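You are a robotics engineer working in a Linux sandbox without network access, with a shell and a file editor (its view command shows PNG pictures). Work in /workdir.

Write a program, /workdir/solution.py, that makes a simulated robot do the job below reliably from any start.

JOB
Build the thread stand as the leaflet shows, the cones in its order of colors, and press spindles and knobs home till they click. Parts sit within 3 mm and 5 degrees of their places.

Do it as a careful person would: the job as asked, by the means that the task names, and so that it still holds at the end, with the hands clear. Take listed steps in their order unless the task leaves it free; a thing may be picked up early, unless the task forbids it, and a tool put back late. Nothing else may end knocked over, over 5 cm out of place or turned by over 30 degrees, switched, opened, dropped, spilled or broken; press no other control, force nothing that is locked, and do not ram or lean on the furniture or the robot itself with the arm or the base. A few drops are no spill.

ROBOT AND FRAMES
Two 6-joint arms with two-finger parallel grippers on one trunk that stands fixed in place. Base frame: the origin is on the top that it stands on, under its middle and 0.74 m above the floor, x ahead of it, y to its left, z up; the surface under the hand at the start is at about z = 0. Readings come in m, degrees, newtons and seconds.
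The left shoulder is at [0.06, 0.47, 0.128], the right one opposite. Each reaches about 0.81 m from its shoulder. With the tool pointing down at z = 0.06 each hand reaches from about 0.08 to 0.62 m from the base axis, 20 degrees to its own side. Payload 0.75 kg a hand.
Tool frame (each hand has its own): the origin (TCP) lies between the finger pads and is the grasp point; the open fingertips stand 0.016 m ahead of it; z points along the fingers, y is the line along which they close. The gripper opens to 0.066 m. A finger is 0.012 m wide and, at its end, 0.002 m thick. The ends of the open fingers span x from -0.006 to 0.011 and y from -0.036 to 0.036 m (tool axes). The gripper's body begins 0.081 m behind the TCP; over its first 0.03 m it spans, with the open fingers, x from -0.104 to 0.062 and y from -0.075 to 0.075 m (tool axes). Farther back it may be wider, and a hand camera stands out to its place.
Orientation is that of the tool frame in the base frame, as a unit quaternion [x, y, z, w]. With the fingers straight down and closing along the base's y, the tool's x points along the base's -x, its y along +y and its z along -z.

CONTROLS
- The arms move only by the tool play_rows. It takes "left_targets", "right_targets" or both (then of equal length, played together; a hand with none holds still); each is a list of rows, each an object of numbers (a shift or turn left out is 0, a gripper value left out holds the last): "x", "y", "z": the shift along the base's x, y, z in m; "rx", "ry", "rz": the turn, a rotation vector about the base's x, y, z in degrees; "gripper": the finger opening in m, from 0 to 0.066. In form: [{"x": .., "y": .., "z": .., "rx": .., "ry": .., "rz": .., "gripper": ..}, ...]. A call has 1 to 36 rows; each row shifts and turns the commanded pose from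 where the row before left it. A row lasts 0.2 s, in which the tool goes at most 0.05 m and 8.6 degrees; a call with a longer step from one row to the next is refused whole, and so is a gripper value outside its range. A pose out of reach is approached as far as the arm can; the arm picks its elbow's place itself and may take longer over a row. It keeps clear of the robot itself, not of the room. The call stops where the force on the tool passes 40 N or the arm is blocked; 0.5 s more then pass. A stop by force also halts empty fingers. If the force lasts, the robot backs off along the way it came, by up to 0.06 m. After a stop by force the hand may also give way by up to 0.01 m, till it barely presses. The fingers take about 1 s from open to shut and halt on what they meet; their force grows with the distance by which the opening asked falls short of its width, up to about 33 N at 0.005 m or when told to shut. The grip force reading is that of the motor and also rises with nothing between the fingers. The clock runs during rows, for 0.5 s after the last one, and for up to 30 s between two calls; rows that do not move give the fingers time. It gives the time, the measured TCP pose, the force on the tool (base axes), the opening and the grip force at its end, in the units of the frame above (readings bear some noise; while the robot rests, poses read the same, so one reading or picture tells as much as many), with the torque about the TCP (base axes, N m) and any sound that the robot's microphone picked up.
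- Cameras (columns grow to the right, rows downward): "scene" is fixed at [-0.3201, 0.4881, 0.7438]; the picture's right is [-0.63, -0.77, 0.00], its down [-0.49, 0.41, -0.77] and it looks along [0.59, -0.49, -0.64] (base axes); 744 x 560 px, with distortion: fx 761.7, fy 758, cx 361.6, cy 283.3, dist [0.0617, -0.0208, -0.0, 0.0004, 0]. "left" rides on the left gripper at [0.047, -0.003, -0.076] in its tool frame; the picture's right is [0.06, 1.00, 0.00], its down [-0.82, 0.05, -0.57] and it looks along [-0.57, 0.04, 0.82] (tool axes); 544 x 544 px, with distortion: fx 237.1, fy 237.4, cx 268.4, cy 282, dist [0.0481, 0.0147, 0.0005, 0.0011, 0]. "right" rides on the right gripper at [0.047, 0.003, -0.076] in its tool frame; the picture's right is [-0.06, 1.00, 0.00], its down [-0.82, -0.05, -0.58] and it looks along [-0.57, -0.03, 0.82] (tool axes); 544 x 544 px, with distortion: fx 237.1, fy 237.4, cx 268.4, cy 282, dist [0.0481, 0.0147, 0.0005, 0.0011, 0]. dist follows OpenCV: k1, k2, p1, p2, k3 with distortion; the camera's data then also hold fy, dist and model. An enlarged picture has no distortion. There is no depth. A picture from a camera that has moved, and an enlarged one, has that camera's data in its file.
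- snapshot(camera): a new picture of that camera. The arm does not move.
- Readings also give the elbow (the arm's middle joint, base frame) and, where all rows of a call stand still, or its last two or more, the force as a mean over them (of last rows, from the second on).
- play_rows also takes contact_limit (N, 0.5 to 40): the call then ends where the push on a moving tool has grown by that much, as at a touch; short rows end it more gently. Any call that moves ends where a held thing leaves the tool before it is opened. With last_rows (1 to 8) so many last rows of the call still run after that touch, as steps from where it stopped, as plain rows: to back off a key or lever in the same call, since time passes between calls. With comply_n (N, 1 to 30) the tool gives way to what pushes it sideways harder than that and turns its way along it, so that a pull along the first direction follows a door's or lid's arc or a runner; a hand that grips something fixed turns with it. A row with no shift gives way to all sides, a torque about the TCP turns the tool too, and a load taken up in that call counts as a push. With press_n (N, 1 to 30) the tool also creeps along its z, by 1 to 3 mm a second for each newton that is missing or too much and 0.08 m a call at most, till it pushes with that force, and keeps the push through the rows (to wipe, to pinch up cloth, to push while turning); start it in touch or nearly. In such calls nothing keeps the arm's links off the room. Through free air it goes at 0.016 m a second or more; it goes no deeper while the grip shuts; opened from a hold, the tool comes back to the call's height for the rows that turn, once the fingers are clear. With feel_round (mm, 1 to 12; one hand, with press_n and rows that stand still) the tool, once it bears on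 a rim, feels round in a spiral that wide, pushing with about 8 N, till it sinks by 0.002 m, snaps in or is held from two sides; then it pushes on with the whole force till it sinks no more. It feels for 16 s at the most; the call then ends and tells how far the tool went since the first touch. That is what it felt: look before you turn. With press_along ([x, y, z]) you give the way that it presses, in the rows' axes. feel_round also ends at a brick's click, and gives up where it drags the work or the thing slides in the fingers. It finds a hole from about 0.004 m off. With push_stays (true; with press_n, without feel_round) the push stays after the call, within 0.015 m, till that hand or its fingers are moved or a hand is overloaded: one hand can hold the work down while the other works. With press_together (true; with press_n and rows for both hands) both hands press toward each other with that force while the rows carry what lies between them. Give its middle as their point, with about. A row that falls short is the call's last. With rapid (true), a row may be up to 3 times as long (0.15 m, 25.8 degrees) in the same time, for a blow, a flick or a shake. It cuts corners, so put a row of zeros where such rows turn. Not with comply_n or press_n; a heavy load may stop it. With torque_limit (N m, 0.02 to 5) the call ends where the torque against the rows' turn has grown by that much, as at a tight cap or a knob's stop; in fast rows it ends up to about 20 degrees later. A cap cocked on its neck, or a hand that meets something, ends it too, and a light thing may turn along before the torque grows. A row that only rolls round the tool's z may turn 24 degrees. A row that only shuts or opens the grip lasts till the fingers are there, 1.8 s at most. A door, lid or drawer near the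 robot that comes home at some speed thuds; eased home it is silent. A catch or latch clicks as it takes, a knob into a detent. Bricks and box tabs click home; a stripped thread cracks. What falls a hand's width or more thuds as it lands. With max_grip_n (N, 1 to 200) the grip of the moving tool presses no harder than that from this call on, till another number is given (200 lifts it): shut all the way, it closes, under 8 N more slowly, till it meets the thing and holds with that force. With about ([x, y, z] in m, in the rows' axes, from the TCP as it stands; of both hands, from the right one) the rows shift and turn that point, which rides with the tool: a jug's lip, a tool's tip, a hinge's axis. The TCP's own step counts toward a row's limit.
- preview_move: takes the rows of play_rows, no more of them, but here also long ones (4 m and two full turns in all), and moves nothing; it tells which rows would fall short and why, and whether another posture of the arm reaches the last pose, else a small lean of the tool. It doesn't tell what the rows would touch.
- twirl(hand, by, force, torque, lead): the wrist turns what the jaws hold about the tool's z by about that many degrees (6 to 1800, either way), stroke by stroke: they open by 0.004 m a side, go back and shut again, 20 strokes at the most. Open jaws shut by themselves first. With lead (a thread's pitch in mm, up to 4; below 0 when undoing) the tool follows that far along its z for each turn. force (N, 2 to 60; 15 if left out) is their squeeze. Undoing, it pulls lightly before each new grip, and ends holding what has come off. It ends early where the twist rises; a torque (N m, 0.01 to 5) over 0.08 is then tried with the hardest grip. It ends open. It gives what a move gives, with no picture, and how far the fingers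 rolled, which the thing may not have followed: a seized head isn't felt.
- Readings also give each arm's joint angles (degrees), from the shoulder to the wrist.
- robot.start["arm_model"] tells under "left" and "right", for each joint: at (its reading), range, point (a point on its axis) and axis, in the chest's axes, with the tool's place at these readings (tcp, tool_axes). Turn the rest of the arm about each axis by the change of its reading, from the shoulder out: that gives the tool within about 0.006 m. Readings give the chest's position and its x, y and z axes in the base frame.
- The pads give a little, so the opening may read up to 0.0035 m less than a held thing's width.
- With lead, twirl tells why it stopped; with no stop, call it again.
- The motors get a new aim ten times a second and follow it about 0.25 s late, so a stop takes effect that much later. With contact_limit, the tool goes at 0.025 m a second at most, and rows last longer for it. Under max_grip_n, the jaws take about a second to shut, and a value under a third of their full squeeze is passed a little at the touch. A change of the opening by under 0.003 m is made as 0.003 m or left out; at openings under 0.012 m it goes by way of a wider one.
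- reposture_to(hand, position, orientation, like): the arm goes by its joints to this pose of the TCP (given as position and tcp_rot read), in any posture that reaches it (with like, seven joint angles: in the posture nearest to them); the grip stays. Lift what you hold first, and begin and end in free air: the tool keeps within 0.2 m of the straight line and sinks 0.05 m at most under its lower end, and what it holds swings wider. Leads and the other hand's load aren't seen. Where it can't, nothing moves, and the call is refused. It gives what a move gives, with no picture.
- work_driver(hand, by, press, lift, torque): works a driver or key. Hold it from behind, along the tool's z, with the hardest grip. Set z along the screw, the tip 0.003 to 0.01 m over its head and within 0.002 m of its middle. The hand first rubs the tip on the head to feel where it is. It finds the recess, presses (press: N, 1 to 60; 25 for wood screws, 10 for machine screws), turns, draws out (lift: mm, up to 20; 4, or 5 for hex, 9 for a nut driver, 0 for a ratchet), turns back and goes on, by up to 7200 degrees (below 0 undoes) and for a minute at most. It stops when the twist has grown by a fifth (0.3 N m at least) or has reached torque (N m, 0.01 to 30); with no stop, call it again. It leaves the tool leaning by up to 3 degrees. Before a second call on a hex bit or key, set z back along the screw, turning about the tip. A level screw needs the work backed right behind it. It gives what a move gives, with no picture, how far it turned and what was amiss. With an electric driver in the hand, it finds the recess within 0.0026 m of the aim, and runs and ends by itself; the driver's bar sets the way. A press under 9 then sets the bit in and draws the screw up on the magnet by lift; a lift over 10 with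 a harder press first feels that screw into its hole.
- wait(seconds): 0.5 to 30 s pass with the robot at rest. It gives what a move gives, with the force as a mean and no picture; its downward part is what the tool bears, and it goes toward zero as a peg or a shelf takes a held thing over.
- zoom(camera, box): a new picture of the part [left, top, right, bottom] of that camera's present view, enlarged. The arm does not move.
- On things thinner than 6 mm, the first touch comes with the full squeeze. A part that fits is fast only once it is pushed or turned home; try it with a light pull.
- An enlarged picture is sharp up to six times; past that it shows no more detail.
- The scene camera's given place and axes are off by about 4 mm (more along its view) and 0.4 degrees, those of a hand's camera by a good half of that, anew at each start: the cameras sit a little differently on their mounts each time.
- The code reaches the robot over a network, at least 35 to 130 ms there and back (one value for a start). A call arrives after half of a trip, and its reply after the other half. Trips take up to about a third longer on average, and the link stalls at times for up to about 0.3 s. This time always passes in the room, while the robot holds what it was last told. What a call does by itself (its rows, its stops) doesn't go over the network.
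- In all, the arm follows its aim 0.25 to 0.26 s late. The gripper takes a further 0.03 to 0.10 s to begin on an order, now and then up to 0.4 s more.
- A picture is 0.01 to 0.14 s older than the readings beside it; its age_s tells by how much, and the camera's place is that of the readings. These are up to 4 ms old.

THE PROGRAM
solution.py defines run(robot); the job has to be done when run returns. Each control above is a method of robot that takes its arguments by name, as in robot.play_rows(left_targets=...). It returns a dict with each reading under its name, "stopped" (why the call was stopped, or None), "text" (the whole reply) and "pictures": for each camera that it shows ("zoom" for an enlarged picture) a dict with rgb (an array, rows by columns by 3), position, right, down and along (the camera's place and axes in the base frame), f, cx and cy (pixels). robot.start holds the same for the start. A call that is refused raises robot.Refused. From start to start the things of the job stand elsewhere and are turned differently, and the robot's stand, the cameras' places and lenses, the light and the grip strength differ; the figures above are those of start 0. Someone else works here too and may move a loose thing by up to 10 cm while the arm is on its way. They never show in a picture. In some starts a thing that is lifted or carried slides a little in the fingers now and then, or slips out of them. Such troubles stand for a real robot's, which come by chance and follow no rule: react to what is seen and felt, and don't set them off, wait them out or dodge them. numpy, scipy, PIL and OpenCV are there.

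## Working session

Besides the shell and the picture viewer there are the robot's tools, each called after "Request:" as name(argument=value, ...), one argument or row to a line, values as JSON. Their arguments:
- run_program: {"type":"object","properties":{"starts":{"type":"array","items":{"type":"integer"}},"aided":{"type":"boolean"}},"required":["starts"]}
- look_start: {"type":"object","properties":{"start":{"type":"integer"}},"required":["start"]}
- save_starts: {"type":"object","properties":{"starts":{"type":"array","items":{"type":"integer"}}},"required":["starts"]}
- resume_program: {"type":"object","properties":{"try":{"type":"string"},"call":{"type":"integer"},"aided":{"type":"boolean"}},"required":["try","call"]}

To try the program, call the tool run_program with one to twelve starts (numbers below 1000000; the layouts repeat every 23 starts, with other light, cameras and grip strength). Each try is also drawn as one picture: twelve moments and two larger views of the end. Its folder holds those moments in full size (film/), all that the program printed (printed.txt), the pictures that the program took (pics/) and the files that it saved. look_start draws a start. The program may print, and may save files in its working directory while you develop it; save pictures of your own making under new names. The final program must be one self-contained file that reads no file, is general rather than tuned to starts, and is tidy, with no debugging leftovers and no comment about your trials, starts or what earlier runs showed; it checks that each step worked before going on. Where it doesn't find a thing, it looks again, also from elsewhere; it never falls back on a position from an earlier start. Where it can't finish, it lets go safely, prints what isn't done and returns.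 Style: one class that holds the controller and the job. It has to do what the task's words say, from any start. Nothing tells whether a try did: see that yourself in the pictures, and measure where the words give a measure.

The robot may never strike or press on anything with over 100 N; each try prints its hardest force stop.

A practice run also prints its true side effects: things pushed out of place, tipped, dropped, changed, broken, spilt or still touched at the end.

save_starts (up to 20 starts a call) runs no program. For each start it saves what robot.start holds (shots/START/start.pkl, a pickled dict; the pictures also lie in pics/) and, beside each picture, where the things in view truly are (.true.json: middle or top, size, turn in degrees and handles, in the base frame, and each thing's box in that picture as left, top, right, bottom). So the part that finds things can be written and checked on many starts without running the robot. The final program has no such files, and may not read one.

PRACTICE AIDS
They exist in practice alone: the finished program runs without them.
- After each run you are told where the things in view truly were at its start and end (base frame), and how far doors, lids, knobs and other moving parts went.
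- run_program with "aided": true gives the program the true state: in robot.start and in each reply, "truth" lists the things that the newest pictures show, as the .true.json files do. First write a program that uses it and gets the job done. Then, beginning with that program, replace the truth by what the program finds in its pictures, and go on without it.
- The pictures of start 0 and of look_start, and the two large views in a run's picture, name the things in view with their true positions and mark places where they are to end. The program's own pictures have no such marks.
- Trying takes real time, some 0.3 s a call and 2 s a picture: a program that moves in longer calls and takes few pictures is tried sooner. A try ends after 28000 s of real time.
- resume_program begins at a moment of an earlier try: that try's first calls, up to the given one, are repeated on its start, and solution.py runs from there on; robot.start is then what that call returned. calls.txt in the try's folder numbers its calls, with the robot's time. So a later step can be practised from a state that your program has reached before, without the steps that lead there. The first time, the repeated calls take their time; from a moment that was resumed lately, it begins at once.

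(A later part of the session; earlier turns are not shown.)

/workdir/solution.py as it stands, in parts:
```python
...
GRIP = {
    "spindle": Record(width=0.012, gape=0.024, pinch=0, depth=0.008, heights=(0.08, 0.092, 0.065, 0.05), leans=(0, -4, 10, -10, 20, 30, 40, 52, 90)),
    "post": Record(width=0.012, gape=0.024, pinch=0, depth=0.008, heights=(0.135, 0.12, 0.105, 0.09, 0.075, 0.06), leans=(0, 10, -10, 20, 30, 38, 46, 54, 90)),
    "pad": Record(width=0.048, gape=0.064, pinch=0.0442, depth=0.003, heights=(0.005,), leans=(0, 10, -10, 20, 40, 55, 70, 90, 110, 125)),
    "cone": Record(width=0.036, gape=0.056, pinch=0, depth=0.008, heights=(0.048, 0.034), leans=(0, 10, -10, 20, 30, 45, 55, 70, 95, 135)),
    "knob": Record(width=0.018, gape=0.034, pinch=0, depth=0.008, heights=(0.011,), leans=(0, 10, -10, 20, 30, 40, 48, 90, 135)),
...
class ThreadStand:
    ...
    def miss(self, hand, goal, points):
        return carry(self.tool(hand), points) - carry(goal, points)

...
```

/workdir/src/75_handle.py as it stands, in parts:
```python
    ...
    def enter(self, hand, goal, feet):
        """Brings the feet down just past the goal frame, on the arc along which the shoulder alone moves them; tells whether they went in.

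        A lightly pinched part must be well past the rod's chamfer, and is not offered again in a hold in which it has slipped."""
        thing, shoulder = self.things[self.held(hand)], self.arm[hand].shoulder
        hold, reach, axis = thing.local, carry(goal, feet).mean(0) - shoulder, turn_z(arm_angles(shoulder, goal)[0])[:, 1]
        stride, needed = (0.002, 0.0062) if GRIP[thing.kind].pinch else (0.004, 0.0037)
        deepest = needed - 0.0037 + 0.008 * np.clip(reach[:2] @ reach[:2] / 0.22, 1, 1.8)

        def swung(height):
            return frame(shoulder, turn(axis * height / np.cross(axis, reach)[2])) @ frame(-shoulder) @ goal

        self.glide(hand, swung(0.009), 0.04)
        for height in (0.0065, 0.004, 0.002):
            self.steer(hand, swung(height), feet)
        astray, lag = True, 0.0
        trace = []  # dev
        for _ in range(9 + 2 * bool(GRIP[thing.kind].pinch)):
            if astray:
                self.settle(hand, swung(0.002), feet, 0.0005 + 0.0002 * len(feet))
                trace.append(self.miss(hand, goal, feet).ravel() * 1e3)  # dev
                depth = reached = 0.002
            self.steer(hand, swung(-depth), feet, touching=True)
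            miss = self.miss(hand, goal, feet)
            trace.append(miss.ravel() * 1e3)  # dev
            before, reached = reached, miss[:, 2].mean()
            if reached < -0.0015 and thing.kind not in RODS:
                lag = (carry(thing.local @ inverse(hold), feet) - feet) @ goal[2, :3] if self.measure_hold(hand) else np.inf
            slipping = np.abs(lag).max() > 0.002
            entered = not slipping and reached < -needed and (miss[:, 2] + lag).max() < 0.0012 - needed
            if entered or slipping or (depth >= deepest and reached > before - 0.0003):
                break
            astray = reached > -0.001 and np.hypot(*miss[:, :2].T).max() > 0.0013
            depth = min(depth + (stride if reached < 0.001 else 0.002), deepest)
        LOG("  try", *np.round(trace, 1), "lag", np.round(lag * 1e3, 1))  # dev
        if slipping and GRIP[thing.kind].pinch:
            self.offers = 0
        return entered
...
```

```bash
cd /workdir && python3 - <<'E'
def sub(f,a,b):
    s=open(f).read(); assert s.count(a)==1,(f,a,s.count(a)); open(f,'w').write(s.replace(a,b))
H='src/75_handle.py'
sub(H,'''        stride, needed = (0.002, 0.0062) if GRIP[thing.kind].pinch else (0.004, 0.0037)
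        deepest = needed - 0.0037 + 0.008 * np.clip(reach[:2] @ reach[:2] / 0.22, 1, 1.8)
''','''        stride, steps, extra = (0.002, 11, 0.0025) if GRIP[thing.kind].pinch else (0.004, 9, 0.0)
        deepest = extra + 0.008 * np.clip(reach[:2] @ reach[:2] / 0.22, 1, 1.8)
''')
sub(H,"for _ in range(9 + 2 * bool(GRIP[thing.kind].pinch)):","for _ in range(steps):")
sub(H,"reached < -needed and (miss[:, 2] + lag).max() < 0.0012 - needed","reached + extra < -0.0037 and (miss[:, 2] + lag).max() + extra < -0.0025")
E
./build.sh && cp solution.py tmp/final_v4.py && cp -r src tmp/src_078 && grep -n -i "LOG\|VERBOSE\|STOP_AT\|CHECKPOINT\|INFO\|trace\|# dev\|pickle\|open(\|truth\|import" solution.py; python3 -m pyflakes solution.py 2>&1 | head; awk '{ if (length($0)>m) m=length($0) } END {print m}' solution.py; diff tmp/final_v3.py solution.py
```

```text
2002 solution.py
2:from collections import Counter
3:from itertools import permutations, product
4:from types import SimpleNamespace as Record
6:import cv2
7:import numpy as np
8:from scipy.optimize import least_squares
9:from scipy.spatial import cKDTree
10:from scipy.spatial.transform import Rotation
398:def trace_edges(view, T, edges, reach):
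446:                seen.append(trace_edges(view, P, edges, np.clip(reach * scale, 1.5, 60)))
469:    ground = cv2.morphologyEx(view.grey, cv2.MORPH_CLOSE, cv2.getStructuringElement(cv2.MORPH_RECT, (size, size)))
544:    mask = cv2.morphologyEx(coloured(view, colour), cv2.MORPH_OPEN, np.ones((2, 2)))
603:    light = np.float32(coloured(view, colour)) if colour else np.log(view.colours[..., 2] + 20) / 0.15
python3.13: No module named pyflakes
163
85c85
<     "pad": Record(width=0.048, gape=0.064, pinch=0.0445, depth=0.003, heights=(0.005,), leans=(0, 10, -10, 20, 40, 90)),
---
>     "pad": Record(width=0.048, gape=0.064, pinch=0.0442, depth=0.003, heights=(0.005,), leans=(0, 10, -10, 20, 40, 55, 70, 90, 110, 125)),
866c866
<             if abs(self.width(hand) - opening) < 0.0013:
---
>             if -0.0012 < self.width(hand) - opening < 0.0005:
1361c1361
<     def from_above(frames, opening, floor, roll=0.1):
---
>     def from_above(frames, opening, floor, roll, most=0.006):
1365c1365
<         return [shifted(T, lift * UP) for T, lift in zip(frames, lifts) if lift < 0.006]
---
>         return [shifted(T, lift * UP) for T, lift in zip(frames, lifts) if lift < most]
1452c1452
<         frames = self.from_above([pose @ Z @ inverse(hold) for Z in self.turnings(kind)], opening, 0, 0.2)
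---
>         frames = self.from_above([pose @ Z @ inverse(hold) for Z in self.turnings(kind)], opening, 0, 0.2, 0.012 if GRIP[kind].pinch else 0.006)
1455c1455,1456
<         return Record(cost=cost + 6 * (kind in RODS and pose[2, 2] > 0.7), tool=T, pose=pose)
---
>         shaky = pose[2, 2] > 0.7 if kind in RODS else kind == "pad" and pose[2, 2] < 0.99
>         return Record(cost=cost + 6 * shaky, tool=T, pose=pose)
1481c1482
<         """Poses in which a part can rest at bare places: upright, and also lying if that is asked for."""
---
>         """Poses in which a part can be left at bare places: upright and, if asked for, lying; a pad then aslant, to sink flat."""
1484,1486c1485,1487
<         if lying and kind != "pad":
<             tilt = {"bar": 0, "cone": np.radians(95.3)}.get(kind, np.pi / 2)
<             turns += [turn_z(a) @ turn_y(tilt) for a in np.radians(np.arange(0, 360, 60))]
---
>         if lying:
>             tilts = {"bar": [0], "cone": [95.3], "pad": [35, 145]}.get(kind, [90])
>             turns += [turn_z(a) @ turn_y(tilt) for a in np.radians(np.arange(0, 360, 60)) for tilt in np.radians(tilts)]
1528c1529,1531
<         """Measures where a part is, from close by; one on its side may have rolled. It counts as lost if it is not there."""
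---
>         """Measures where a part is, from close by; it counts as lost if it is not there.
> 
>         One on its side may have rolled, and a pad's rims are easily taken for each other, so these are also sought a little way off."""
1530d1532
<         rolls = np.outer((-0.02, -0.01, 0.01, 0.02), unit(np.cross(UP, self.pose(name)[:3, 2]))) if upward[2] < 0.7 else ()
1535c1537,1542
<         thing.lost = not self.measure(name, [view], spread, pivot * UP, 0.005, 0.18 if thing.stray or self.unrest else 0.3, rolls)
---
>         nearer = view.pose[:3, 3] - self.pose(name)[:3, 3]
>         shifts = (0.0025 * unit(nearer), 0.003 * unit(nearer * (1, 1, 0))) if thing.kind == "pad" else ()
>         if upward[2] < 0.7:
>             shifts = np.outer((-0.02, -0.01, 0.01, 0.02), unit(np.cross(UP, self.pose(name)[:3, 2])))
>         least = 0.18 if thing.kind == "pad" or thing.stray or self.unrest else 0.3
>         thing.lost = not self.measure(name, [view], spread, pivot * UP, 0.005, least, shifts)
1678c1685
<         thing.on, thing.local, self.offers = hand, hold, 0
---
>         thing.on, thing.local, self.offers = hand, hold, 10
1716c1723
<             if not self.locate(hand, name):
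---
>             if (thing.kind == "pad" and thing.stray) or not self.locate(hand, name):
1748c1755,1757
<         """Brings the feet down just past the goal frame, on the arc along which the shoulder alone moves them; tells whether they went in."""
---
>         """Brings the feet down just past the goal frame, on the arc along which the shoulder alone moves them; tells whether they went in.
> 
>         A lightly pinched part must be well past the rod's chamfer, and is not offered again in a hold in which it has slipped."""
1751c1760,1761
<         stride, deepest = 0.002 if GRIP[thing.kind].pinch else 0.004, 0.008 * np.clip(reach[:2] @ reach[:2] / 0.22, 1, 1.8)
---
>         stride, steps, extra = (0.002, 11, 0.0025) if GRIP[thing.kind].pinch else (0.004, 9, 0.0)
>         deepest = extra + 0.008 * np.clip(reach[:2] @ reach[:2] / 0.22, 1, 1.8)
1760c1770
<         for _ in range(9):
---
>         for _ in range(steps):
1770c1780
<             entered = not slipping and reached < -0.0037 and (miss[:, 2] + lag).max() < -0.0025
---
>             entered = not slipping and reached + extra < -0.0037 and (miss[:, 2] + lag).max() + extra < -0.0025
1774a1785,1786
>         if slipping and GRIP[thing.kind].pinch:
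>             self.offers = 0
1781c1793
<         self.offers += 1
---
>         self.offers -= 1
1809c1821,1824
<         if short > {"bar": 0.006, "spindle": 0.011, "post": 0.011}.get(thing.kind, np.inf):
---
>         askew = np.hypot(*self.miss(hand, seated, feet)[:, :2].T).max() > 0.008
>         if askew:
>             self.offers = 0
>         if askew or short > {"bar": 0.006, "spindle": 0.011, "post": 0.011}.get(thing.kind, np.inf):
1908c1923
<             wanted = action == "fit" and name in self.candidates(kind, hole) and self.offers < 10 and not self.things["base"].lost
---
>             wanted = action == "fit" and name in self.candidates(kind, hole) and self.offers > 0 and not self.things["base"].lost
```

Request:
run_program(
  starts=[181,182,183,184,185,186,187,188,189,190,191,192],
)

```text
start 181: the program ran to its end; ended at 1161 s after 731 calls; force stops 0; side effects: none; picture: runs/078_start181/film.png
truly, at the start (base frame, m): thread stand base middle [0.143, 0.034, 0.011], turned -85.0 degrees; felt pad middle [0.363, -0.32, 0.005], turned 82.0 degrees; embroidery cone middle [0.28, -0.055, 0.035], turned -143.0 degrees; felt pad middle [0.064, -0.322, 0.005], turned 175.0 degrees; embroidery cone middle [0.261, 0.106, 0.035], turned -113.0 degrees; felt pad middle [0.254, -0.174, 0.005], turned -172.0 degrees; embroidery cone middle [0.364, -0.126, 0.035], turned -123.0 degrees; felt pad middle [0.272, -0.332, 0.005], turned 115.0 degrees; embroidery cone middle [0.338, 0.133, 0.035], turned 179.0 degrees; thread guide bar middle [0.434, -0.076, 0.017], turned -91.0 degrees; guide post middle [0.302, 0.334, 0.091], turned -104.0 degrees; guide post middle [0.281, 0.247, 0.091], turned -104.0 degrees; spindle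 middle [0.259, 0.345, 0.053], turned -104.0 degrees; spindle middle [0.249, 0.301, 0.053], turned -104.0 degrees; spindle middle [0.238, 0.257, 0.053], turned -104.0 degrees; spindle middle [0.291, 0.291, 0.053], turned -104.0 degrees
truly, at the end (base frame, m): thread stand base middle [0.143, 0.034, 0.011], turned -85.0 degrees; felt pad middle [0.152, 0.003, 0.026], turned 137.0 degrees; embroidery cone middle [0.142, 0.127, 0.066], turned -145.0 degrees; felt pad middle [0.157, -0.058, 0.026], turned 175.0 degrees; embroidery cone middle [0.146, 0.065, 0.066], turned -137.0 degrees; felt pad middle [0.141, 0.126, 0.026], turned 46.0 degrees; embroidery cone middle [0.153, 0.003, 0.066], turned -64.0 degrees; felt pad middle [0.147, 0.065, 0.026], turned 26.0 degrees; embroidery cone middle [0.158, -0.058, 0.066], turned 118.0 degrees; thread guide bar middle [0.15, 0.034, 0.161], turned -85.0 degrees; guide post middle [0.136, 0.181, 0.092], turned -152.0 degrees; guide post middle [0.162, -0.113, 0.092], turned -141.0 degrees; spindle middle [0.157, -0.059, 0.054], turned -158.0 degrees; spindle middle [0.146, 0.065, 0.054], turned -171.0 degrees; spindle middle [0.152, 0.003, 0.054], turned -170.0 degrees; spindle middle [0.141, 0.127, 0.054], turned -106.0 degrees
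The thread stand is built.

start 182: the program ran to its end; ended at 1180 s after 735 calls; force stops 0; side effects: none; picture: runs/078_start182/film.png
truly, at the start (base frame, m): thread stand base middle [0.304, -0.022, 0.011], turned -90.0 degrees; felt pad middle [0.138, -0.24, 0.005], turned 99.0 degrees; embroidery cone middle [0.078, 0.112, 0.035], turned 91.0 degrees; felt pad middle [0.405, -0.148, 0.005], turned -4.0 degrees; embroidery cone middle [0.302, 0.203, 0.035], turned -27.0 degrees; felt pad middle [0.255, -0.286, 0.005], turned -98.0 degrees; embroidery cone middle [0.434, -0.232, 0.035], turned -170.0 degrees; felt pad middle [0.363, -0.324, 0.005], turned 89.0 degrees; embroidery cone middle [0.39, 0.254, 0.035], turned 143.0 degrees; thread guide bar middle [0.466, 0.035, 0.017], turned -89.0 degrees; guide post middle [0.253, 0.381, 0.091], turned -100.0 degrees; guide post middle [0.238, 0.292, 0.091], turned -100.0 degrees; spindle middle [0.21, 0.388, 0.053], turned -100.0 degrees; spindle middle [0.202, 0.343, 0.053], turned -100.0 degrees; spindle middle [0.195, 0.299, 0.053], turned -100.0 degrees; spindle middle [0.245, 0.336, 0.053], turned -100.0 degrees
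truly, at the end (base frame, m): thread stand base middle [0.304, -0.022, 0.011], turned -90.0 degrees; felt pad middle [0.31, 0.009, 0.026], turned -28.0 degrees; embroidery cone middle [0.309, 0.072, 0.066], turned 98.0 degrees; felt pad middle [0.311, -0.115, 0.026], turned 72.0 degrees; embroidery cone middle [0.31, 0.008, 0.066], turned -45.0 degrees; felt pad middle [0.311, -0.052, 0.026], turned -77.0 degrees; embroidery cone middle [0.31, -0.054, 0.066], turned -128.0 degrees; felt pad middle [0.31, 0.071, 0.026], turned -23.0 degrees; embroidery cone middle [0.311, -0.115, 0.066], turned 66.0 degrees; thread guide bar middle [0.31, -0.022, 0.161], turned -90.0 degrees; guide post middle [0.309, 0.126, 0.092], turned -130.0 degrees; guide post middle [0.311, -0.17, 0.092], turned -178.0 degrees; spindle middle [0.31, -0.115, 0.054], turned 167.0 degrees; spindle middle [0.31, 0.071, 0.054], turned -32.0 degrees; post knob middle [0.311, -0.17, 0.175], turned 14.0 degrees; post knob middle [0.309, 0.126, 0.175], turned -78.0 degrees
The thread stand is built.

start 183: the program ran to its end; ended at 1086 s after 694 calls; force stops 0; side effects: none; picture: runs/078_start183/film.png
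truly, at the start (base frame, m): thread stand base middle [0.196, 0.039, 0.011], turned 117.0 degrees; felt pad middle [0.286, -0.424, 0.005], turned 7.0 degrees; embroidery cone middle [0.379, 0.067, 0.035], turned 136.0 degrees; felt pad middle [0.129, -0.297, 0.005], turned 38.0 degrees; embroidery cone middle [0.406, 0.279, 0.035], turned 120.0 degrees; felt pad middle [0.297, -0.34, 0.005], turned -60.0 degrees; embroidery cone middle [0.094, -0.174, 0.035], turned 75.0 degrees; felt pad middle [0.426, -0.211, 0.005], turned -119.0 degrees; embroidery cone middle [0.122, 0.309, 0.035], turned -76.0 degrees; thread guide bar middle [0.454, 0.001, 0.017], turned -88.0 degrees; guide post middle [0.299, 0.354, 0.091], turned -73.0 degrees; guide post middle [0.326, 0.268, 0.091], turned -73.0 degrees; spindle middle [0.257, 0.34, 0.053], turned -73.0 degrees; spindle middle [0.27, 0.297, 0.053], turned -73.0 degrees; spindle middle [0.284, 0.254, 0.053], turned -73.0 degrees; spindle middle [0.312, 0.311, 0.053], turned -73.0 degrees
truly, at the end (base frame, m): thread stand base middle [0.196, 0.039, 0.011], turned 117.0 degrees; felt pad middle [0.177, 0.064, 0.026], turned -41.0 degrees; embroidery cone middle [0.232, -0.048, 0.066], turned 107.0 degrees; felt pad middle [0.233, -0.047, 0.026], turned 58.0 degrees; embroidery cone middle [0.204, 0.009, 0.066], turned 45.0 degrees; felt pad middle [0.148, 0.118, 0.026], turned -159.0 degrees; embroidery cone middle [0.176, 0.065, 0.066], turned 82.0 degrees; felt pad middle [0.204, 0.008, 0.026], turned -73.0 degrees; embroidery cone middle [0.148, 0.119, 0.066], turned -78.0 degrees; thread guide bar middle [0.19, 0.036, 0.161], turned -63.0 degrees; guide post middle [0.123, 0.168, 0.092], turned -124.0 degrees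; guide post middle [0.257, -0.096, 0.092], turned -112.0 degrees; spindle middle [0.232, -0.047, 0.054], turned -130.0 degrees; spindle middle [0.176, 0.064, 0.054], turned 15.0 degrees; spindle middle [0.204, 0.008, 0.054], turned -165.0 degrees; spindle middle [0.148, 0.119, 0.054], turned -106.0 degrees
Trying again: the red cone is not seen where it was.
The thread stand is built.

start 184: the program ran to its end; ended at 1052 s after 689 calls; force stops 0; side effects: none; picture: runs/078_start184/film.png
truly, at the start (base frame, m): thread stand base middle [0.269, 0.007, 0.011], turned -92.0 degrees; felt pad middle [0.379, -0.1, 0.005], turned 95.0 degrees; embroidery cone middle [0.373, 0.015, 0.035], turned 2.0 degrees; felt pad middle [0.424, -0.404, 0.005], turned -24.0 degrees; embroidery cone middle [0.104, 0.11, 0.035], turned 20.0 degrees; felt pad middle [0.418, -0.273, 0.005], turned 145.0 degrees; embroidery cone middle [0.393, -0.185, 0.035], turned -100.0 degrees; felt pad middle [0.02, -0.132, 0.005], turned 139.0 degrees; embroidery cone middle [0.255, -0.258, 0.035], turned 167.0 degrees; thread guide bar middle [0.449, 0.023, 0.017], turned -87.0 degrees; guide post middle [0.281, 0.314, 0.091], turned -117.0 degrees; guide post middle [0.241, 0.233, 0.091], turned -117.0 degrees; spindle middle [0.242, 0.334, 0.053], turned -117.0 degrees; spindle middle [0.222, 0.293, 0.053], turned -117.0 degrees; spindle middle [0.202, 0.253, 0.053], turned -117.0 degrees; spindle middle [0.261, 0.274, 0.053], turned -117.0 degrees
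truly, at the end (base frame, m): thread stand base middle [0.269, 0.007, 0.011], turned -92.0 degrees; felt pad middle [0.273, -0.086, 0.026], turned 103.0 degrees; embroidery cone middle [0.278, 0.1, 0.066], turned 5.0 degrees; felt pad middle [0.277, 0.038, 0.026], turned -98.0 degrees; embroidery cone middle [0.276, 0.037, 0.066], turned -13.0 degrees; felt pad middle [0.275, -0.025, 0.026], turned 123.0 degrees; embroidery cone middle [0.275, -0.025, 0.066], turned -61.0 degrees; felt pad middle [0.278, 0.099, 0.026], turned -161.0 degrees; embroidery cone middle [0.273, -0.087, 0.066], turned -178.0 degrees; thread guide bar middle [0.275, 0.007, 0.161], turned -92.0 degrees; guide post middle [0.28, 0.154, 0.092], turned -137.0 degrees; guide post middle [0.271, -0.141, 0.092], turned 171.0 degrees; spindle middle [0.272, -0.086, 0.054], turned -123.0 degrees; spindle middle [0.276, 0.038, 0.054], turned -151.0 degrees; spindle middle [0.274, -0.024, 0.054], turned -165.0 degrees; spindle middle [0.278, 0.1, 0.054], turned -89.0 degrees
The thread stand is built.

start 185: the program ran to its end; ended at 1132 s after 774 calls; force stops 0; side effects: none; picture: runs/078_start185/film.png
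truly, at the start (base frame, m): thread stand base middle [0.262, -0.024, 0.011], turned -87.0 degrees; felt pad middle [0.4, -0.06, 0.005], turned 110.0 degrees; embroidery cone middle [0.328, -0.312, 0.035], turned 16.0 degrees; felt pad middle [0.159, -0.339, 0.005], turned 75.0 degrees; embroidery cone middle [0.309, 0.249, 0.035], turned -86.0 degrees; felt pad middle [0.445, -0.171, 0.005], turned -73.0 degrees; embroidery cone middle [0.141, -0.249, 0.035], turned -74.0 degrees; felt pad middle [0.425, -0.431, 0.005], turned 124.0 degrees; embroidery cone middle [0.122, 0.136, 0.035], turned -126.0 degrees; thread guide bar middle [0.473, 0.059, 0.017], turned -86.0 degrees; guide post middle [0.227, 0.373, 0.091], turned -85.0 degrees; guide post middle [0.235, 0.284, 0.091], turned -85.0 degrees; spindle middle [0.183, 0.369, 0.053], turned -85.0 degrees; spindle middle [0.187, 0.324, 0.053], turned -85.0 degrees; spindle middle [0.191, 0.28, 0.053], turned -85.0 degrees; spindle middle [0.231, 0.328, 0.053], turned -85.0 degrees
truly, at the end (base frame, m): thread stand base middle [0.262, -0.024, 0.011], turned -87.0 degrees; felt pad middle [0.263, 0.069, 0.026], turned 101.0 degrees; embroidery cone middle [0.263, 0.07, 0.066], turned 47.0 degrees; felt pad middle [0.273, -0.117, 0.026], turned 45.0 degrees; embroidery cone middle [0.267, 0.008, 0.066], turned -151.0 degrees; felt pad middle [0.267, 0.006, 0.026], turned 23.0 degrees; embroidery cone middle [0.27, -0.055, 0.066], turned -77.0 degrees; felt pad middle [0.27, -0.055, 0.026], turned -153.0 degrees; embroidery cone middle [0.273, -0.116, 0.066], turned -155.0 degrees; thread guide bar middle [0.268, -0.024, 0.161], turned -87.0 degrees; guide post middle [0.261, 0.124, 0.092], turned -100.0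 degrees; guide post middle [0.275, -0.172, 0.092], turned -169.0 degrees; spindle middle [0.27, -0.055, 0.054], turned -147.0 degrees; spindle middle [0.266, 0.007, 0.054], turned -155.0 degrees; spindle middle [0.273, -0.117, 0.054], turned 163.0 degrees; spindle middle [0.263, 0.069, 0.054], turned -39.0 degrees
Trying again: the pad 1 is not seen where it was.
Trying again: the post 1 did not go in.
The thread stand is built.

start 186: the program ran to its end; ended at 1110 s after 692 calls; force stops 0; side effects: none; picture: runs/078_start186/film.png
truly, at the start (base frame, m): thread stand base middle [0.296, -0.018, 0.011], turned -89.0 degrees; felt pad middle [0.382, -0.292, 0.005], turned 57.0 degrees; embroidery cone middle [0.507, -0.227, 0.035], turned 78.0 degrees; felt pad middle [0.082, -0.218, 0.005], turned 67.0 degrees; embroidery cone middle [0.123, 0.105, 0.035], turned -98.0 degrees; felt pad middle [0.198, -0.353, 0.005], turned 115.0 degrees; embroidery cone middle [0.387, 0.191, 0.035], turned 109.0 degrees; felt pad middle [0.27, -0.433, 0.005], turned -153.0 degrees; embroidery cone middle [0.396, 0.303, 0.035], turned 81.0 degrees; thread guide bar middle [0.466, -0.022, 0.017], turned -92.0 degrees; guide post middle [0.319, 0.344, 0.091], turned -116.0 degrees; guide post middle [0.279, 0.263, 0.091], turned -116.0 degrees; spindle middle [0.279, 0.363, 0.053], turned -116.0 degrees; spindle middle [0.259, 0.323, 0.053], turned -116.0 degrees; spindle middle [0.239, 0.283, 0.053], turned -116.0 degrees; spindle middle [0.299, 0.303, 0.053], turned -116.0 degrees
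truly, at the end (base frame, m): thread stand base middle [0.296, -0.018, 0.011], turned -89.0 degrees; felt pad middle [0.305, -0.11, 0.026], turned 107.0 degrees; embroidery cone middle [0.301, 0.075, 0.066], turned 122.0 degrees; felt pad middle [0.303, -0.049, 0.026], turned 130.0 degrees; embroidery cone middle [0.303, -0.049, 0.066], turned 80.0 degrees; embroidery cone middle [0.303, -0.11, 0.066], turned 136.0 degrees; thread guide bar middle [0.302, -0.017, 0.161], turned -89.0 degrees; guide post middle [0.299, 0.13, 0.092], turned -146.0 degrees; guide post middle [0.305, -0.166, 0.092], turned -170.0 degrees; spindle middle [0.304, -0.11, 0.054], turned -117.0 degrees; spindle middle [0.301, 0.014, 0.054], turned -160.0 degrees; spindle middle [0.303, -0.048, 0.054], turned 170.0 degrees; spindle middle [0.3, 0.076, 0.054], turned -86.0 degrees; post knob middle [0.305, -0.166, 0.175], turned -131.0 degrees; post knob middle [0.299, 0.13, 0.175], turned 39.0 degrees; parts block middle [0.278, 0.313, 0.012], turned -117.0 degrees
Trying again: the pad 3 is not seen where it was.
The thread stand is built.

start 187: the program ran to its end; ended at 1169 s after 747 calls; force stops 0; side effects: none; picture: runs/078_start187/film.png
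truly, at the start (base frame, m): thread stand base middle [0.224, -0.05, 0.011], turned -90.0 degrees; felt pad middle [0.169, -0.354, 0.005], turned 22.0 degrees; embroidery cone middle [0.238, 0.196, 0.035], turned -63.0 degrees; felt pad middle [0.313, -0.292, 0.005], turned 52.0 degrees; embroidery cone middle [0.287, 0.268, 0.035], turned 165.0 degrees; felt pad middle [0.45, -0.412, 0.005], turned 57.0 degrees; embroidery cone middle [0.336, -0.103, 0.035], turned 165.0 degrees; felt pad middle [0.445, -0.325, 0.005], turned 121.0 degrees; embroidery cone middle [0.032, -0.091, 0.035], turned -20.0 degrees; thread guide bar middle [0.408, -0.001, 0.017], turned -97.0 degrees; guide post middle [0.127, 0.312, 0.091], turned -71.0 degrees; guide post middle [0.156, 0.227, 0.091], turned -71.0 degrees; spindle middle [0.085, 0.298, 0.053], turned -71.0 degrees; spindle middle [0.1, 0.255, 0.053], turned -71.0 degrees; spindle middle [0.114, 0.213, 0.053], turned -71.0 degrees; spindle middle [0.141, 0.269, 0.053], turned -71.0 degrees
truly, at the end (base frame, m): thread stand base middle [0.224, -0.05, 0.011], turned -90.0 degrees; felt pad middle [0.23, -0.143, 0.026], turned 54.0 degrees; embroidery cone middle [0.231, 0.043, 0.066], turned -76.0 degrees; embroidery cone middle [0.23, -0.018, 0.066], turned 135.0 degrees; embroidery cone middle [0.229, -0.081, 0.066], turned -177.0 degrees; felt pad middle [0.23, -0.08, 0.026], turned 159.0 degrees; embroidery cone middle [0.23, -0.143, 0.066], turned -39.0 degrees; thread guide bar middle [0.23, -0.05, 0.161], turned -90.0 degrees; guide post middle [0.23, 0.098, 0.092], turned -67.0 degrees; guide post middle [0.23, -0.198, 0.092], turned -5.0 degrees; spindle middle [0.23, -0.019, 0.054], turned 102.0 degrees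; spindle middle [0.23, -0.143, 0.054], turned 166.0 degrees; spindle middle [0.23, 0.043, 0.054], turned -96.0 degrees; post knob middle [0.23, 0.098, 0.175], turned -9.0 degrees; post knob middle [0.23, -0.198, 0.175], turned -163.0 degrees; parts block middle [0.119, 0.262, 0.012], turned -73.0 degrees
Trying again: the knob 2 is not seen where it was.
The thread stand is built.

start 188: the program ran to its end; ended at 1162 s after 773 calls; force stops 0; side effects: none; picture: runs/078_start188/film.png
truly, at the start (base frame, m): thread stand base middle [0.218, -0.045, 0.011], turned -91.0 degrees; felt pad middle [0.347, -0.198, 0.005], turned -61.0 degrees; embroidery cone middle [0.578, -0.285, 0.035], turned 26.0 degrees; felt pad middle [0.1, -0.337, 0.005], turned 117.0 degrees; embroidery cone middle [0.381, 0.09, 0.035], turned -100.0 degrees; felt pad middle [0.261, -0.271, 0.005], turned 56.0 degrees; embroidery cone middle [0.458, -0.337, 0.035], turned -175.0 degrees; felt pad middle [0.28, -0.359, 0.005], turned -99.0 degrees; embroidery cone middle [0.338, 0.19, 0.035], turned -140.0 degrees; thread guide bar middle [0.462, 0.023, 0.017], turned -97.0 degrees; guide post middle [0.25, 0.288, 0.091], turned -92.0 degrees; guide post middle [0.247, 0.198, 0.091], turned -92.0 degrees; spindle middle [0.206, 0.289, 0.053], turned -92.0 degrees; spindle middle [0.204, 0.244, 0.053], turned -92.0 degrees; spindle middle [0.203, 0.199, 0.053], turned -92.0 degrees; spindle middle [0.248, 0.243, 0.053], turned -92.0 degrees
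truly, at the end (base frame, m): thread stand base middle [0.218, -0.045, 0.011], turned -91.0 degrees; felt pad middle [0.224, -0.014, 0.026], turned -52.0 degrees; embroidery cone middle [0.225, 0.048, 0.066], turned 78.0 degrees; felt pad middle [0.222, -0.138, 0.026], turned 122.0 degrees; embroidery cone middle [0.225, -0.013, 0.066], turned -118.0 degrees; felt pad middle [0.223, -0.075, 0.026], turned 39.0 degrees; embroidery cone middle [0.223, -0.076, 0.066], turned -134.0 degrees; felt pad middle [0.225, 0.048, 0.026], turned 159.0 degrees; embroidery cone middle [0.223, -0.139, 0.066], turned -112.0 degrees; thread guide bar middle [0.224, -0.045, 0.161], turned -91.0 degrees; guide post middle [0.226, 0.103, 0.092], turned -110.0 degrees; guide post middle [0.222, -0.193, 0.092], turned -25.0 degrees; spindle middle [0.223, -0.138, 0.054], turned -124.0 degrees; spindle middle [0.223, -0.076, 0.054], turned -124.0 degrees; spindle middle [0.224, -0.014, 0.054], turned -170.0 degrees; spindle middle [0.225, 0.048, 0.054], turned -93.0 degrees
The thread stand is built.

start 189: the program ran to its end; ended at 1121 s after 733 calls; force stops 0; side effects: none; picture: runs/078_start189/film.png
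truly, at the start (base frame, m): thread stand base middle [0.131, 0.048, 0.011], turned 81.0 degrees; felt pad middle [0.476, -0.26, 0.005], turned 148.0 degrees; embroidery cone middle [0.331, -0.104, 0.035], turned -105.0 degrees; felt pad middle [0.457, -0.121, 0.005], turned 127.0 degrees; embroidery cone middle [0.357, 0.12, 0.035], turned 33.0 degrees; felt pad middle [0.33, -0.02, 0.005], turned 99.0 degrees; embroidery cone middle [0.313, 0.217, 0.035], turned -75.0 degrees; felt pad middle [0.29, -0.324, 0.005], turned 25.0 degrees; embroidery cone middle [0.305, -0.211, 0.035], turned -7.0 degrees; thread guide bar middle [0.475, 0.029, 0.017], turned -92.0 degrees; guide post middle [0.247, 0.394, 0.091], turned -68.0 degrees; guide post middle [0.281, 0.31, 0.091], turned -68.0 degrees; spindle middle [0.206, 0.377, 0.053], turned -68.0 degrees; spindle middle [0.223, 0.335, 0.053], turned -68.0 degrees; spindle middle [0.24, 0.294, 0.053], turned -68.0 degrees; spindle middle [0.264, 0.352, 0.053], turned -68.0 degrees
truly, at the end (base frame, m): thread stand base middle [0.131, 0.048, 0.011], turned 81.0 degrees; felt pad middle [0.12, 0.018, 0.026], turned -158.0 degrees; embroidery cone middle [0.112, -0.043, 0.066], turned -71.0 degrees; felt pad middle [0.11, -0.044, 0.026], turned -137.0 degrees; embroidery cone middle [0.12, 0.017, 0.066], turned 7.0 degrees; felt pad middle [0.139, 0.141, 0.026], turned 85.0 degrees; embroidery cone middle [0.129, 0.078, 0.066], turned -103.0 degrees; felt pad middle [0.129, 0.079, 0.026], turned -144.0 degrees; embroidery cone middle [0.139, 0.141, 0.066], turned 16.0 degrees; thread guide bar middle [0.125, 0.048, 0.161], turned -99.0 degrees; guide post middle [0.147, 0.195, 0.092], turned -119.0 degrees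; guide post middle [0.103, -0.098, 0.092], turned -120.0 degrees; spindle middle [0.111, -0.043, 0.054], turned -168.0 degrees; spindle middle [0.129, 0.079, 0.054], turned 7.0 degrees; spindle middle [0.12, 0.018, 0.054], turned -173.0 degrees; spindle middle [0.139, 0.14, 0.054], turned -102.0 degrees
Trying again: the green cone is not seen where it was.
The thread stand is built.

start 190: the program ran to its end; ended at 1230 s after 752 calls; force stops 0; side effects: none; picture: runs/078_start190/film.png
truly, at the start (base frame, m): thread stand base middle [0.249, 0.077, 0.011], turned 101.0 degrees; felt pad middle [0.501, -0.204, 0.005], turned -115.0 degrees; embroidery cone middle [0.271, -0.345, 0.035], turned 35.0 degrees; felt pad middle [0.36, -0.181, 0.005], turned -172.0 degrees; embroidery cone middle [0.366, 0.324, 0.035], turned 143.0 degrees; felt pad middle [0.102, -0.211, 0.005], turned 19.0 degrees; embroidery cone middle [0.18, -0.229, 0.035], turned 100.0 degrees; felt pad middle [0.167, -0.352, 0.005], turned -96.0 degrees; embroidery cone middle [0.36, 0.184, 0.035], turned 2.0 degrees; thread guide bar middle [0.415, 0.05, 0.017], turned -90.0 degrees; guide post middle [0.114, 0.306, 0.091], turned -89.0 degrees; guide post middle [0.115, 0.216, 0.091], turned -89.0 degrees; spindle middle [0.07, 0.305, 0.053], turned -89.0 degrees; spindle middle [0.07, 0.26, 0.053], turned -89.0 degrees; spindle middle [0.071, 0.215, 0.053], turned -89.0 degrees; spindle middle [0.114, 0.261, 0.053], turned -89.0 degrees
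truly, at the end (base frame, m): thread stand base middle [0.249, 0.077, 0.011], turned 101.0 degrees; felt pad middle [0.248, 0.046, 0.026], turned 105.0 degrees; embroidery cone middle [0.26, -0.015, 0.066], turned 64.0 degrees; felt pad middle [0.225, 0.167, 0.026], turned -98.0 degrees; embroidery cone middle [0.249, 0.046, 0.066], turned 100.0 degrees; felt pad middle [0.236, 0.107, 0.026], turned 25.0 degrees; embroidery cone middle [0.236, 0.105, 0.066], turned 104.0 degrees; felt pad middle [0.26, -0.016, 0.026], turned -25.0 degrees; embroidery cone middle [0.226, 0.168, 0.066], turned -5.0 degrees; thread guide bar middle [0.243, 0.076, 0.161], turned -79.0 degrees; guide post middle [0.214, 0.221, 0.092], turned -71.0 degrees; guide post middle [0.271, -0.069, 0.092], turned -83.0 degrees; spindle middle [0.26, -0.015, 0.054], turned -149.0 degrees; spindle middle [0.237, 0.106, 0.054], turned 24.0 degrees; spindle middle [0.249, 0.045, 0.054], turned -11.0 degrees; spindle middle [0.225, 0.167, 0.054], turned -92.0 degrees
The thread stand is built.

start 191: the program ran to its end; ended at 1214 s after 785 calls; force stops 0; side effects: none; picture: runs/078_start191/film.png
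truly, at the start (base frame, m): thread stand base middle [0.291, 0.007, 0.011], turned -90.0 degrees; felt pad middle [0.362, -0.373, 0.005], turned -107.0 degrees; embroidery cone middle [0.36, 0.234, 0.035], turned 42.0 degrees; felt pad middle [0.237, -0.401, 0.005], turned 87.0 degrees; embroidery cone middle [0.125, -0.076, 0.035], turned -173.0 degrees; felt pad middle [0.154, -0.151, 0.005], turned -91.0 degrees; embroidery cone middle [0.521, -0.311, 0.035], turned 13.0 degrees; felt pad middle [0.302, -0.268, 0.005], turned 96.0 degrees; embroidery cone middle [0.449, -0.211, 0.035], turned 179.0 degrees; thread guide bar middle [0.465, 0.082, 0.017], turned -94.0 degrees; guide post middle [0.193, 0.276, 0.091], turned -123.0 degrees; guide post middle [0.144, 0.2, 0.091], turned -123.0 degrees; spindle middle [0.156, 0.3, 0.053], turned -123.0 degrees; spindle middle [0.131, 0.262, 0.053], turned -123.0 degrees; spindle middle [0.107, 0.224, 0.053], turned -123.0 degrees; spindle middle [0.168, 0.238, 0.053], turned -123.0 degrees
truly, at the end (base frame, m): thread stand base middle [0.291, 0.007, 0.011], turned -90.0 degrees; felt pad middle [0.297, -0.025, 0.026], turned -9.0 degrees; embroidery cone middle [0.296, 0.1, 0.066], turned 13.0 degrees; felt pad middle [0.297, -0.085, 0.026], turned 130.0 degrees; embroidery cone middle [0.296, 0.038, 0.066], turned -154.0 degrees; embroidery cone middle [0.297, -0.023, 0.066], turned 57.0 degrees; felt pad middle [0.297, 0.038, 0.026], turned -26.0 degrees; embroidery cone middle [0.298, -0.086, 0.066], turned -162.0 degrees; thread guide bar middle [0.297, 0.007, 0.161], turned -90.0 degrees; guide post middle [0.297, -0.141, 0.092], turned -149.0 degrees; spindle middle [0.297, -0.086, 0.054], turned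 -123.0 degrees; post knob middle [0.296, 0.155, 0.175], turned -16.0 degrees; post knob middle [0.297, -0.141, 0.175], turned 121.0 degrees; parts block middle [0.152, 0.247, 0.012], turned -124.0 degrees
Trying again: the right hand did not get there (stopped in row 12 (right hand): the held thing left the tool; the commanded pose is now the measured one).
Trying again: the post 1 is not seen at its seat.
The thread stand is built.

start 192: the program ran to its end; ended at 1100 s after 682 calls; force stops 0; side effects: none; picture: runs/078_start192/film.png
truly, at the start (base frame, m): thread stand base middle [0.252, 0.025, 0.011], turned -87.0 degrees; felt pad middle [0.344, -0.27, 0.005], turned -165.0 degrees; embroidery cone middle [0.106, 0.072, 0.035], turned 88.0 degrees; felt pad middle [0.504, -0.338, 0.005], turned 83.0 degrees; embroidery cone middle [0.343, 0.155, 0.035], turned -79.0 degrees; felt pad middle [0.372, 0.027, 0.005], turned -57.0 degrees; embroidery cone middle [0.459, -0.246, 0.035], turned 74.0 degrees; felt pad middle [0.431, -0.419, 0.005], turned 171.0 degrees; embroidery cone middle [0.44, 0.243, 0.035], turned -170.0 degrees; thread guide bar middle [0.47, -0.021, 0.017], turned -88.0 degrees; guide post middle [0.267, 0.389, 0.091], turned -78.0 degrees; guide post middle [0.286, 0.301, 0.091], turned -78.0 degrees; spindle middle [0.224, 0.38, 0.053], turned -78.0 degrees; spindle middle [0.233, 0.336, 0.053], turned -78.0 degrees; spindle middle [0.243, 0.292, 0.053], turned -78.0 degrees; spindle middle [0.276, 0.345, 0.053], turned -78.0 degrees
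truly, at the end (base frame, m): thread stand base middle [0.252, 0.025, 0.011], turned -87.0 degrees; felt pad middle [0.256, 0.056, 0.026], turned 106.0 degrees; embroidery cone middle [0.253, 0.119, 0.066], turned 132.0 degrees; felt pad middle [0.259, -0.006, 0.026], turned 132.0 degrees; embroidery cone middle [0.256, 0.057, 0.066], turned -96.0 degrees; felt pad middle [0.253, 0.118, 0.026], turned -59.0 degrees; embroidery cone middle [0.259, -0.007, 0.066], turned 129.0 degrees; felt pad middle [0.263, -0.068, 0.026], turned -128.0 degrees; embroidery cone middle [0.262, -0.068, 0.066], turned 150.0 degrees; thread guide bar middle [0.258, 0.025, 0.161], turned -87.0 degrees; guide post middle [0.25, 0.172, 0.092], turned -118.0 degrees; guide post middle [0.265, -0.123, 0.092], turned -116.0 degrees; spindle middle [0.262, -0.068, 0.054], turned -123.0 degrees; spindle middle [0.259, -0.006, 0.054], turned -160.0 degrees; spindle middle [0.256, 0.056, 0.054], turned -153.0 degrees; spindle middle [0.253, 0.118, 0.054], turned -94.0 degrees
The thread stand is built.
```

```bash
cd /workdir; cat tmp/chk.py; cat tmp/sheet.py; python3 tmp/chk.py 078; cp tmp/m.png tmp/chk078.png; cat runs/078_start191/printed.txt | cut -c1-200
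```

```text
# chk.py RUNPREFIX : leaflet (rectified from a hand picture), number strip and the finished stand for each try
exec(open('/workdir/tmp/off.py').read())
rows=[]
runs=sorted(sum((glob.glob(f'/workdir/runs/{p}*') for p in sys.argv[1:]),[]),key=lambda r:(r.split('/')[-1][:3],int(r.split('start')[-1])))
def view_of(f):
    p=loadpic(f); v=new_view(p['rgb']); v.rgb=p['rgb']; v.f,v.centre,v.pose=p['f'],np.array([p['cx'],p['cy']]),ThreadStand.camera_frame(p); return v
def rect(v,T,x,y,s):
    X,Y=np.meshgrid(np.arange(x[0],x[1],s),np.arange(y[1],y[0],-s))
    return sample(v.colours,project(v,carry(T,np.stack([X,Y,0*X],-1))),cv2.INTER_CUBIC).clip(0,255).astype(np.uint8)
for r in runs:
    files=sorted(glob.glob(r+'/pics/*_zoom.png'),key=lambda f:int(os.path.basename(f).split('_')[0]))
    leaf=base=None
    for n,f in enumerate(files[:45]+files[:45]):
        if n>=45 and leaf and base: break
        v=view_of(f)
        if v.rgb.shape[0]!=v.rgb.shape[1]: continue
        if base is None:
            b=spot_base(v)
            if b and v.f>330: base=(v,b.pose)
        if v.f<260:
            l=spot_leaflet(v)
            P=v.pose.copy()
            for w in ([] if l or n<45 else [(a,b,0) for a in (-.04,0,.04) for b in (-.04,0,.04)]):
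                v.pose=frame(P[:3,3],turn(w)@P[:3,:3]); l=spot_leaflet(v)
                if l: break
            if l:
                sc=in_sight(v,carry(l.pose,[(x,y,0) for x in np.linspace(-.2,.1,7) for y in (0.02,.1,.18)])).mean()-np.linalg.norm(v.pose[:3,3]-carry(l.pose,(-0.05,.1,0)))
                if leaf is None or sc>leaf[0]: leaf=(sc,v,l)
    a=rect(leaf[1],leaf[2].pose,(-.21,.07),(0.0,.19),0.19/250)[:250]
    b=rect(base[0],base[1],(-.17,.17),(-.05,.04),0.34/368)[:,:368]
    end=cv2.imread(sorted(glob.glob(r+'/film/*.png'))[-1])[:,:,::-1]
    h,w=end.shape[:2]; c=cv2.resize(end[int(.25*h):int(.72*h),int(.33*w):int(.72*w)],(280,250),interpolation=cv2.INTER_CUBIC)
    first=cv2.imread(sorted(glob.glob(r+'/film/*.png'))[0])[:,:,::-1]
    im=np.zeros((250+100,368+280,3),np.uint8); im[:250,:368]=a[:250,:368]; im[250:250+b.shape[0],:b.shape[1]]=b[:100]; im[:250,368:]=c
    flipped=base[1][1,0]>0
    cv2.putText(im,r.split('/')[-1]+(' "1" on right' if flipped else ' "1" on left'),(375,280),0,0.55,(255,255,255),1)
    cv2.putText(im,' '.join(leaf[2].order),(375,310),0,0.55,(255,255,255),1)
    rows.append(im)
show(rows,2)
# sheet.py RUN from to : contact sheet of the pictures taken between two calls
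import sys,glob,os,cv2,numpy as np
r,a,b=sys.argv[1],int(sys.argv[2]),int(sys.argv[3]); S=int(sys.argv[4]) if len(sys.argv)>4 else 130
calls=[l.split() for l in open(f'/workdir/runs/{r}/calls.txt')]; z=[int(c[0]) for c in calls if c[3]=='zoom']
fs=sorted(glob.glob(f'/workdir/runs/{r}/pics/*_zoom.png'),key=lambda f:int(os.path.basename(f).split('_')[0]))[-len(z):]
ims=[]
for c,f in zip(z,fs):
    if a<=c<=b:
        im=cv2.resize(cv2.imread(f),(S,S),interpolation=cv2.INTER_AREA); cv2.putText(im,str(c),(3,14),0,0.5,(0,255,255),1); ims.append(im)
n=1560//S; ims+=[0*ims[0]]*(-len(ims)%n)
cv2.imwrite('/workdir/tmp/m.png',np.vstack([np.hstack(ims[k:k+n]) for k in range(0,len(ims),n)]))
Trying again: the right hand did not get there (stopped in row 12 (right hand): the held thing left the tool; the commanded pose is now the measured one).
Trying again: the post 1 is not seen at its seat.
The thread stand is built.
```

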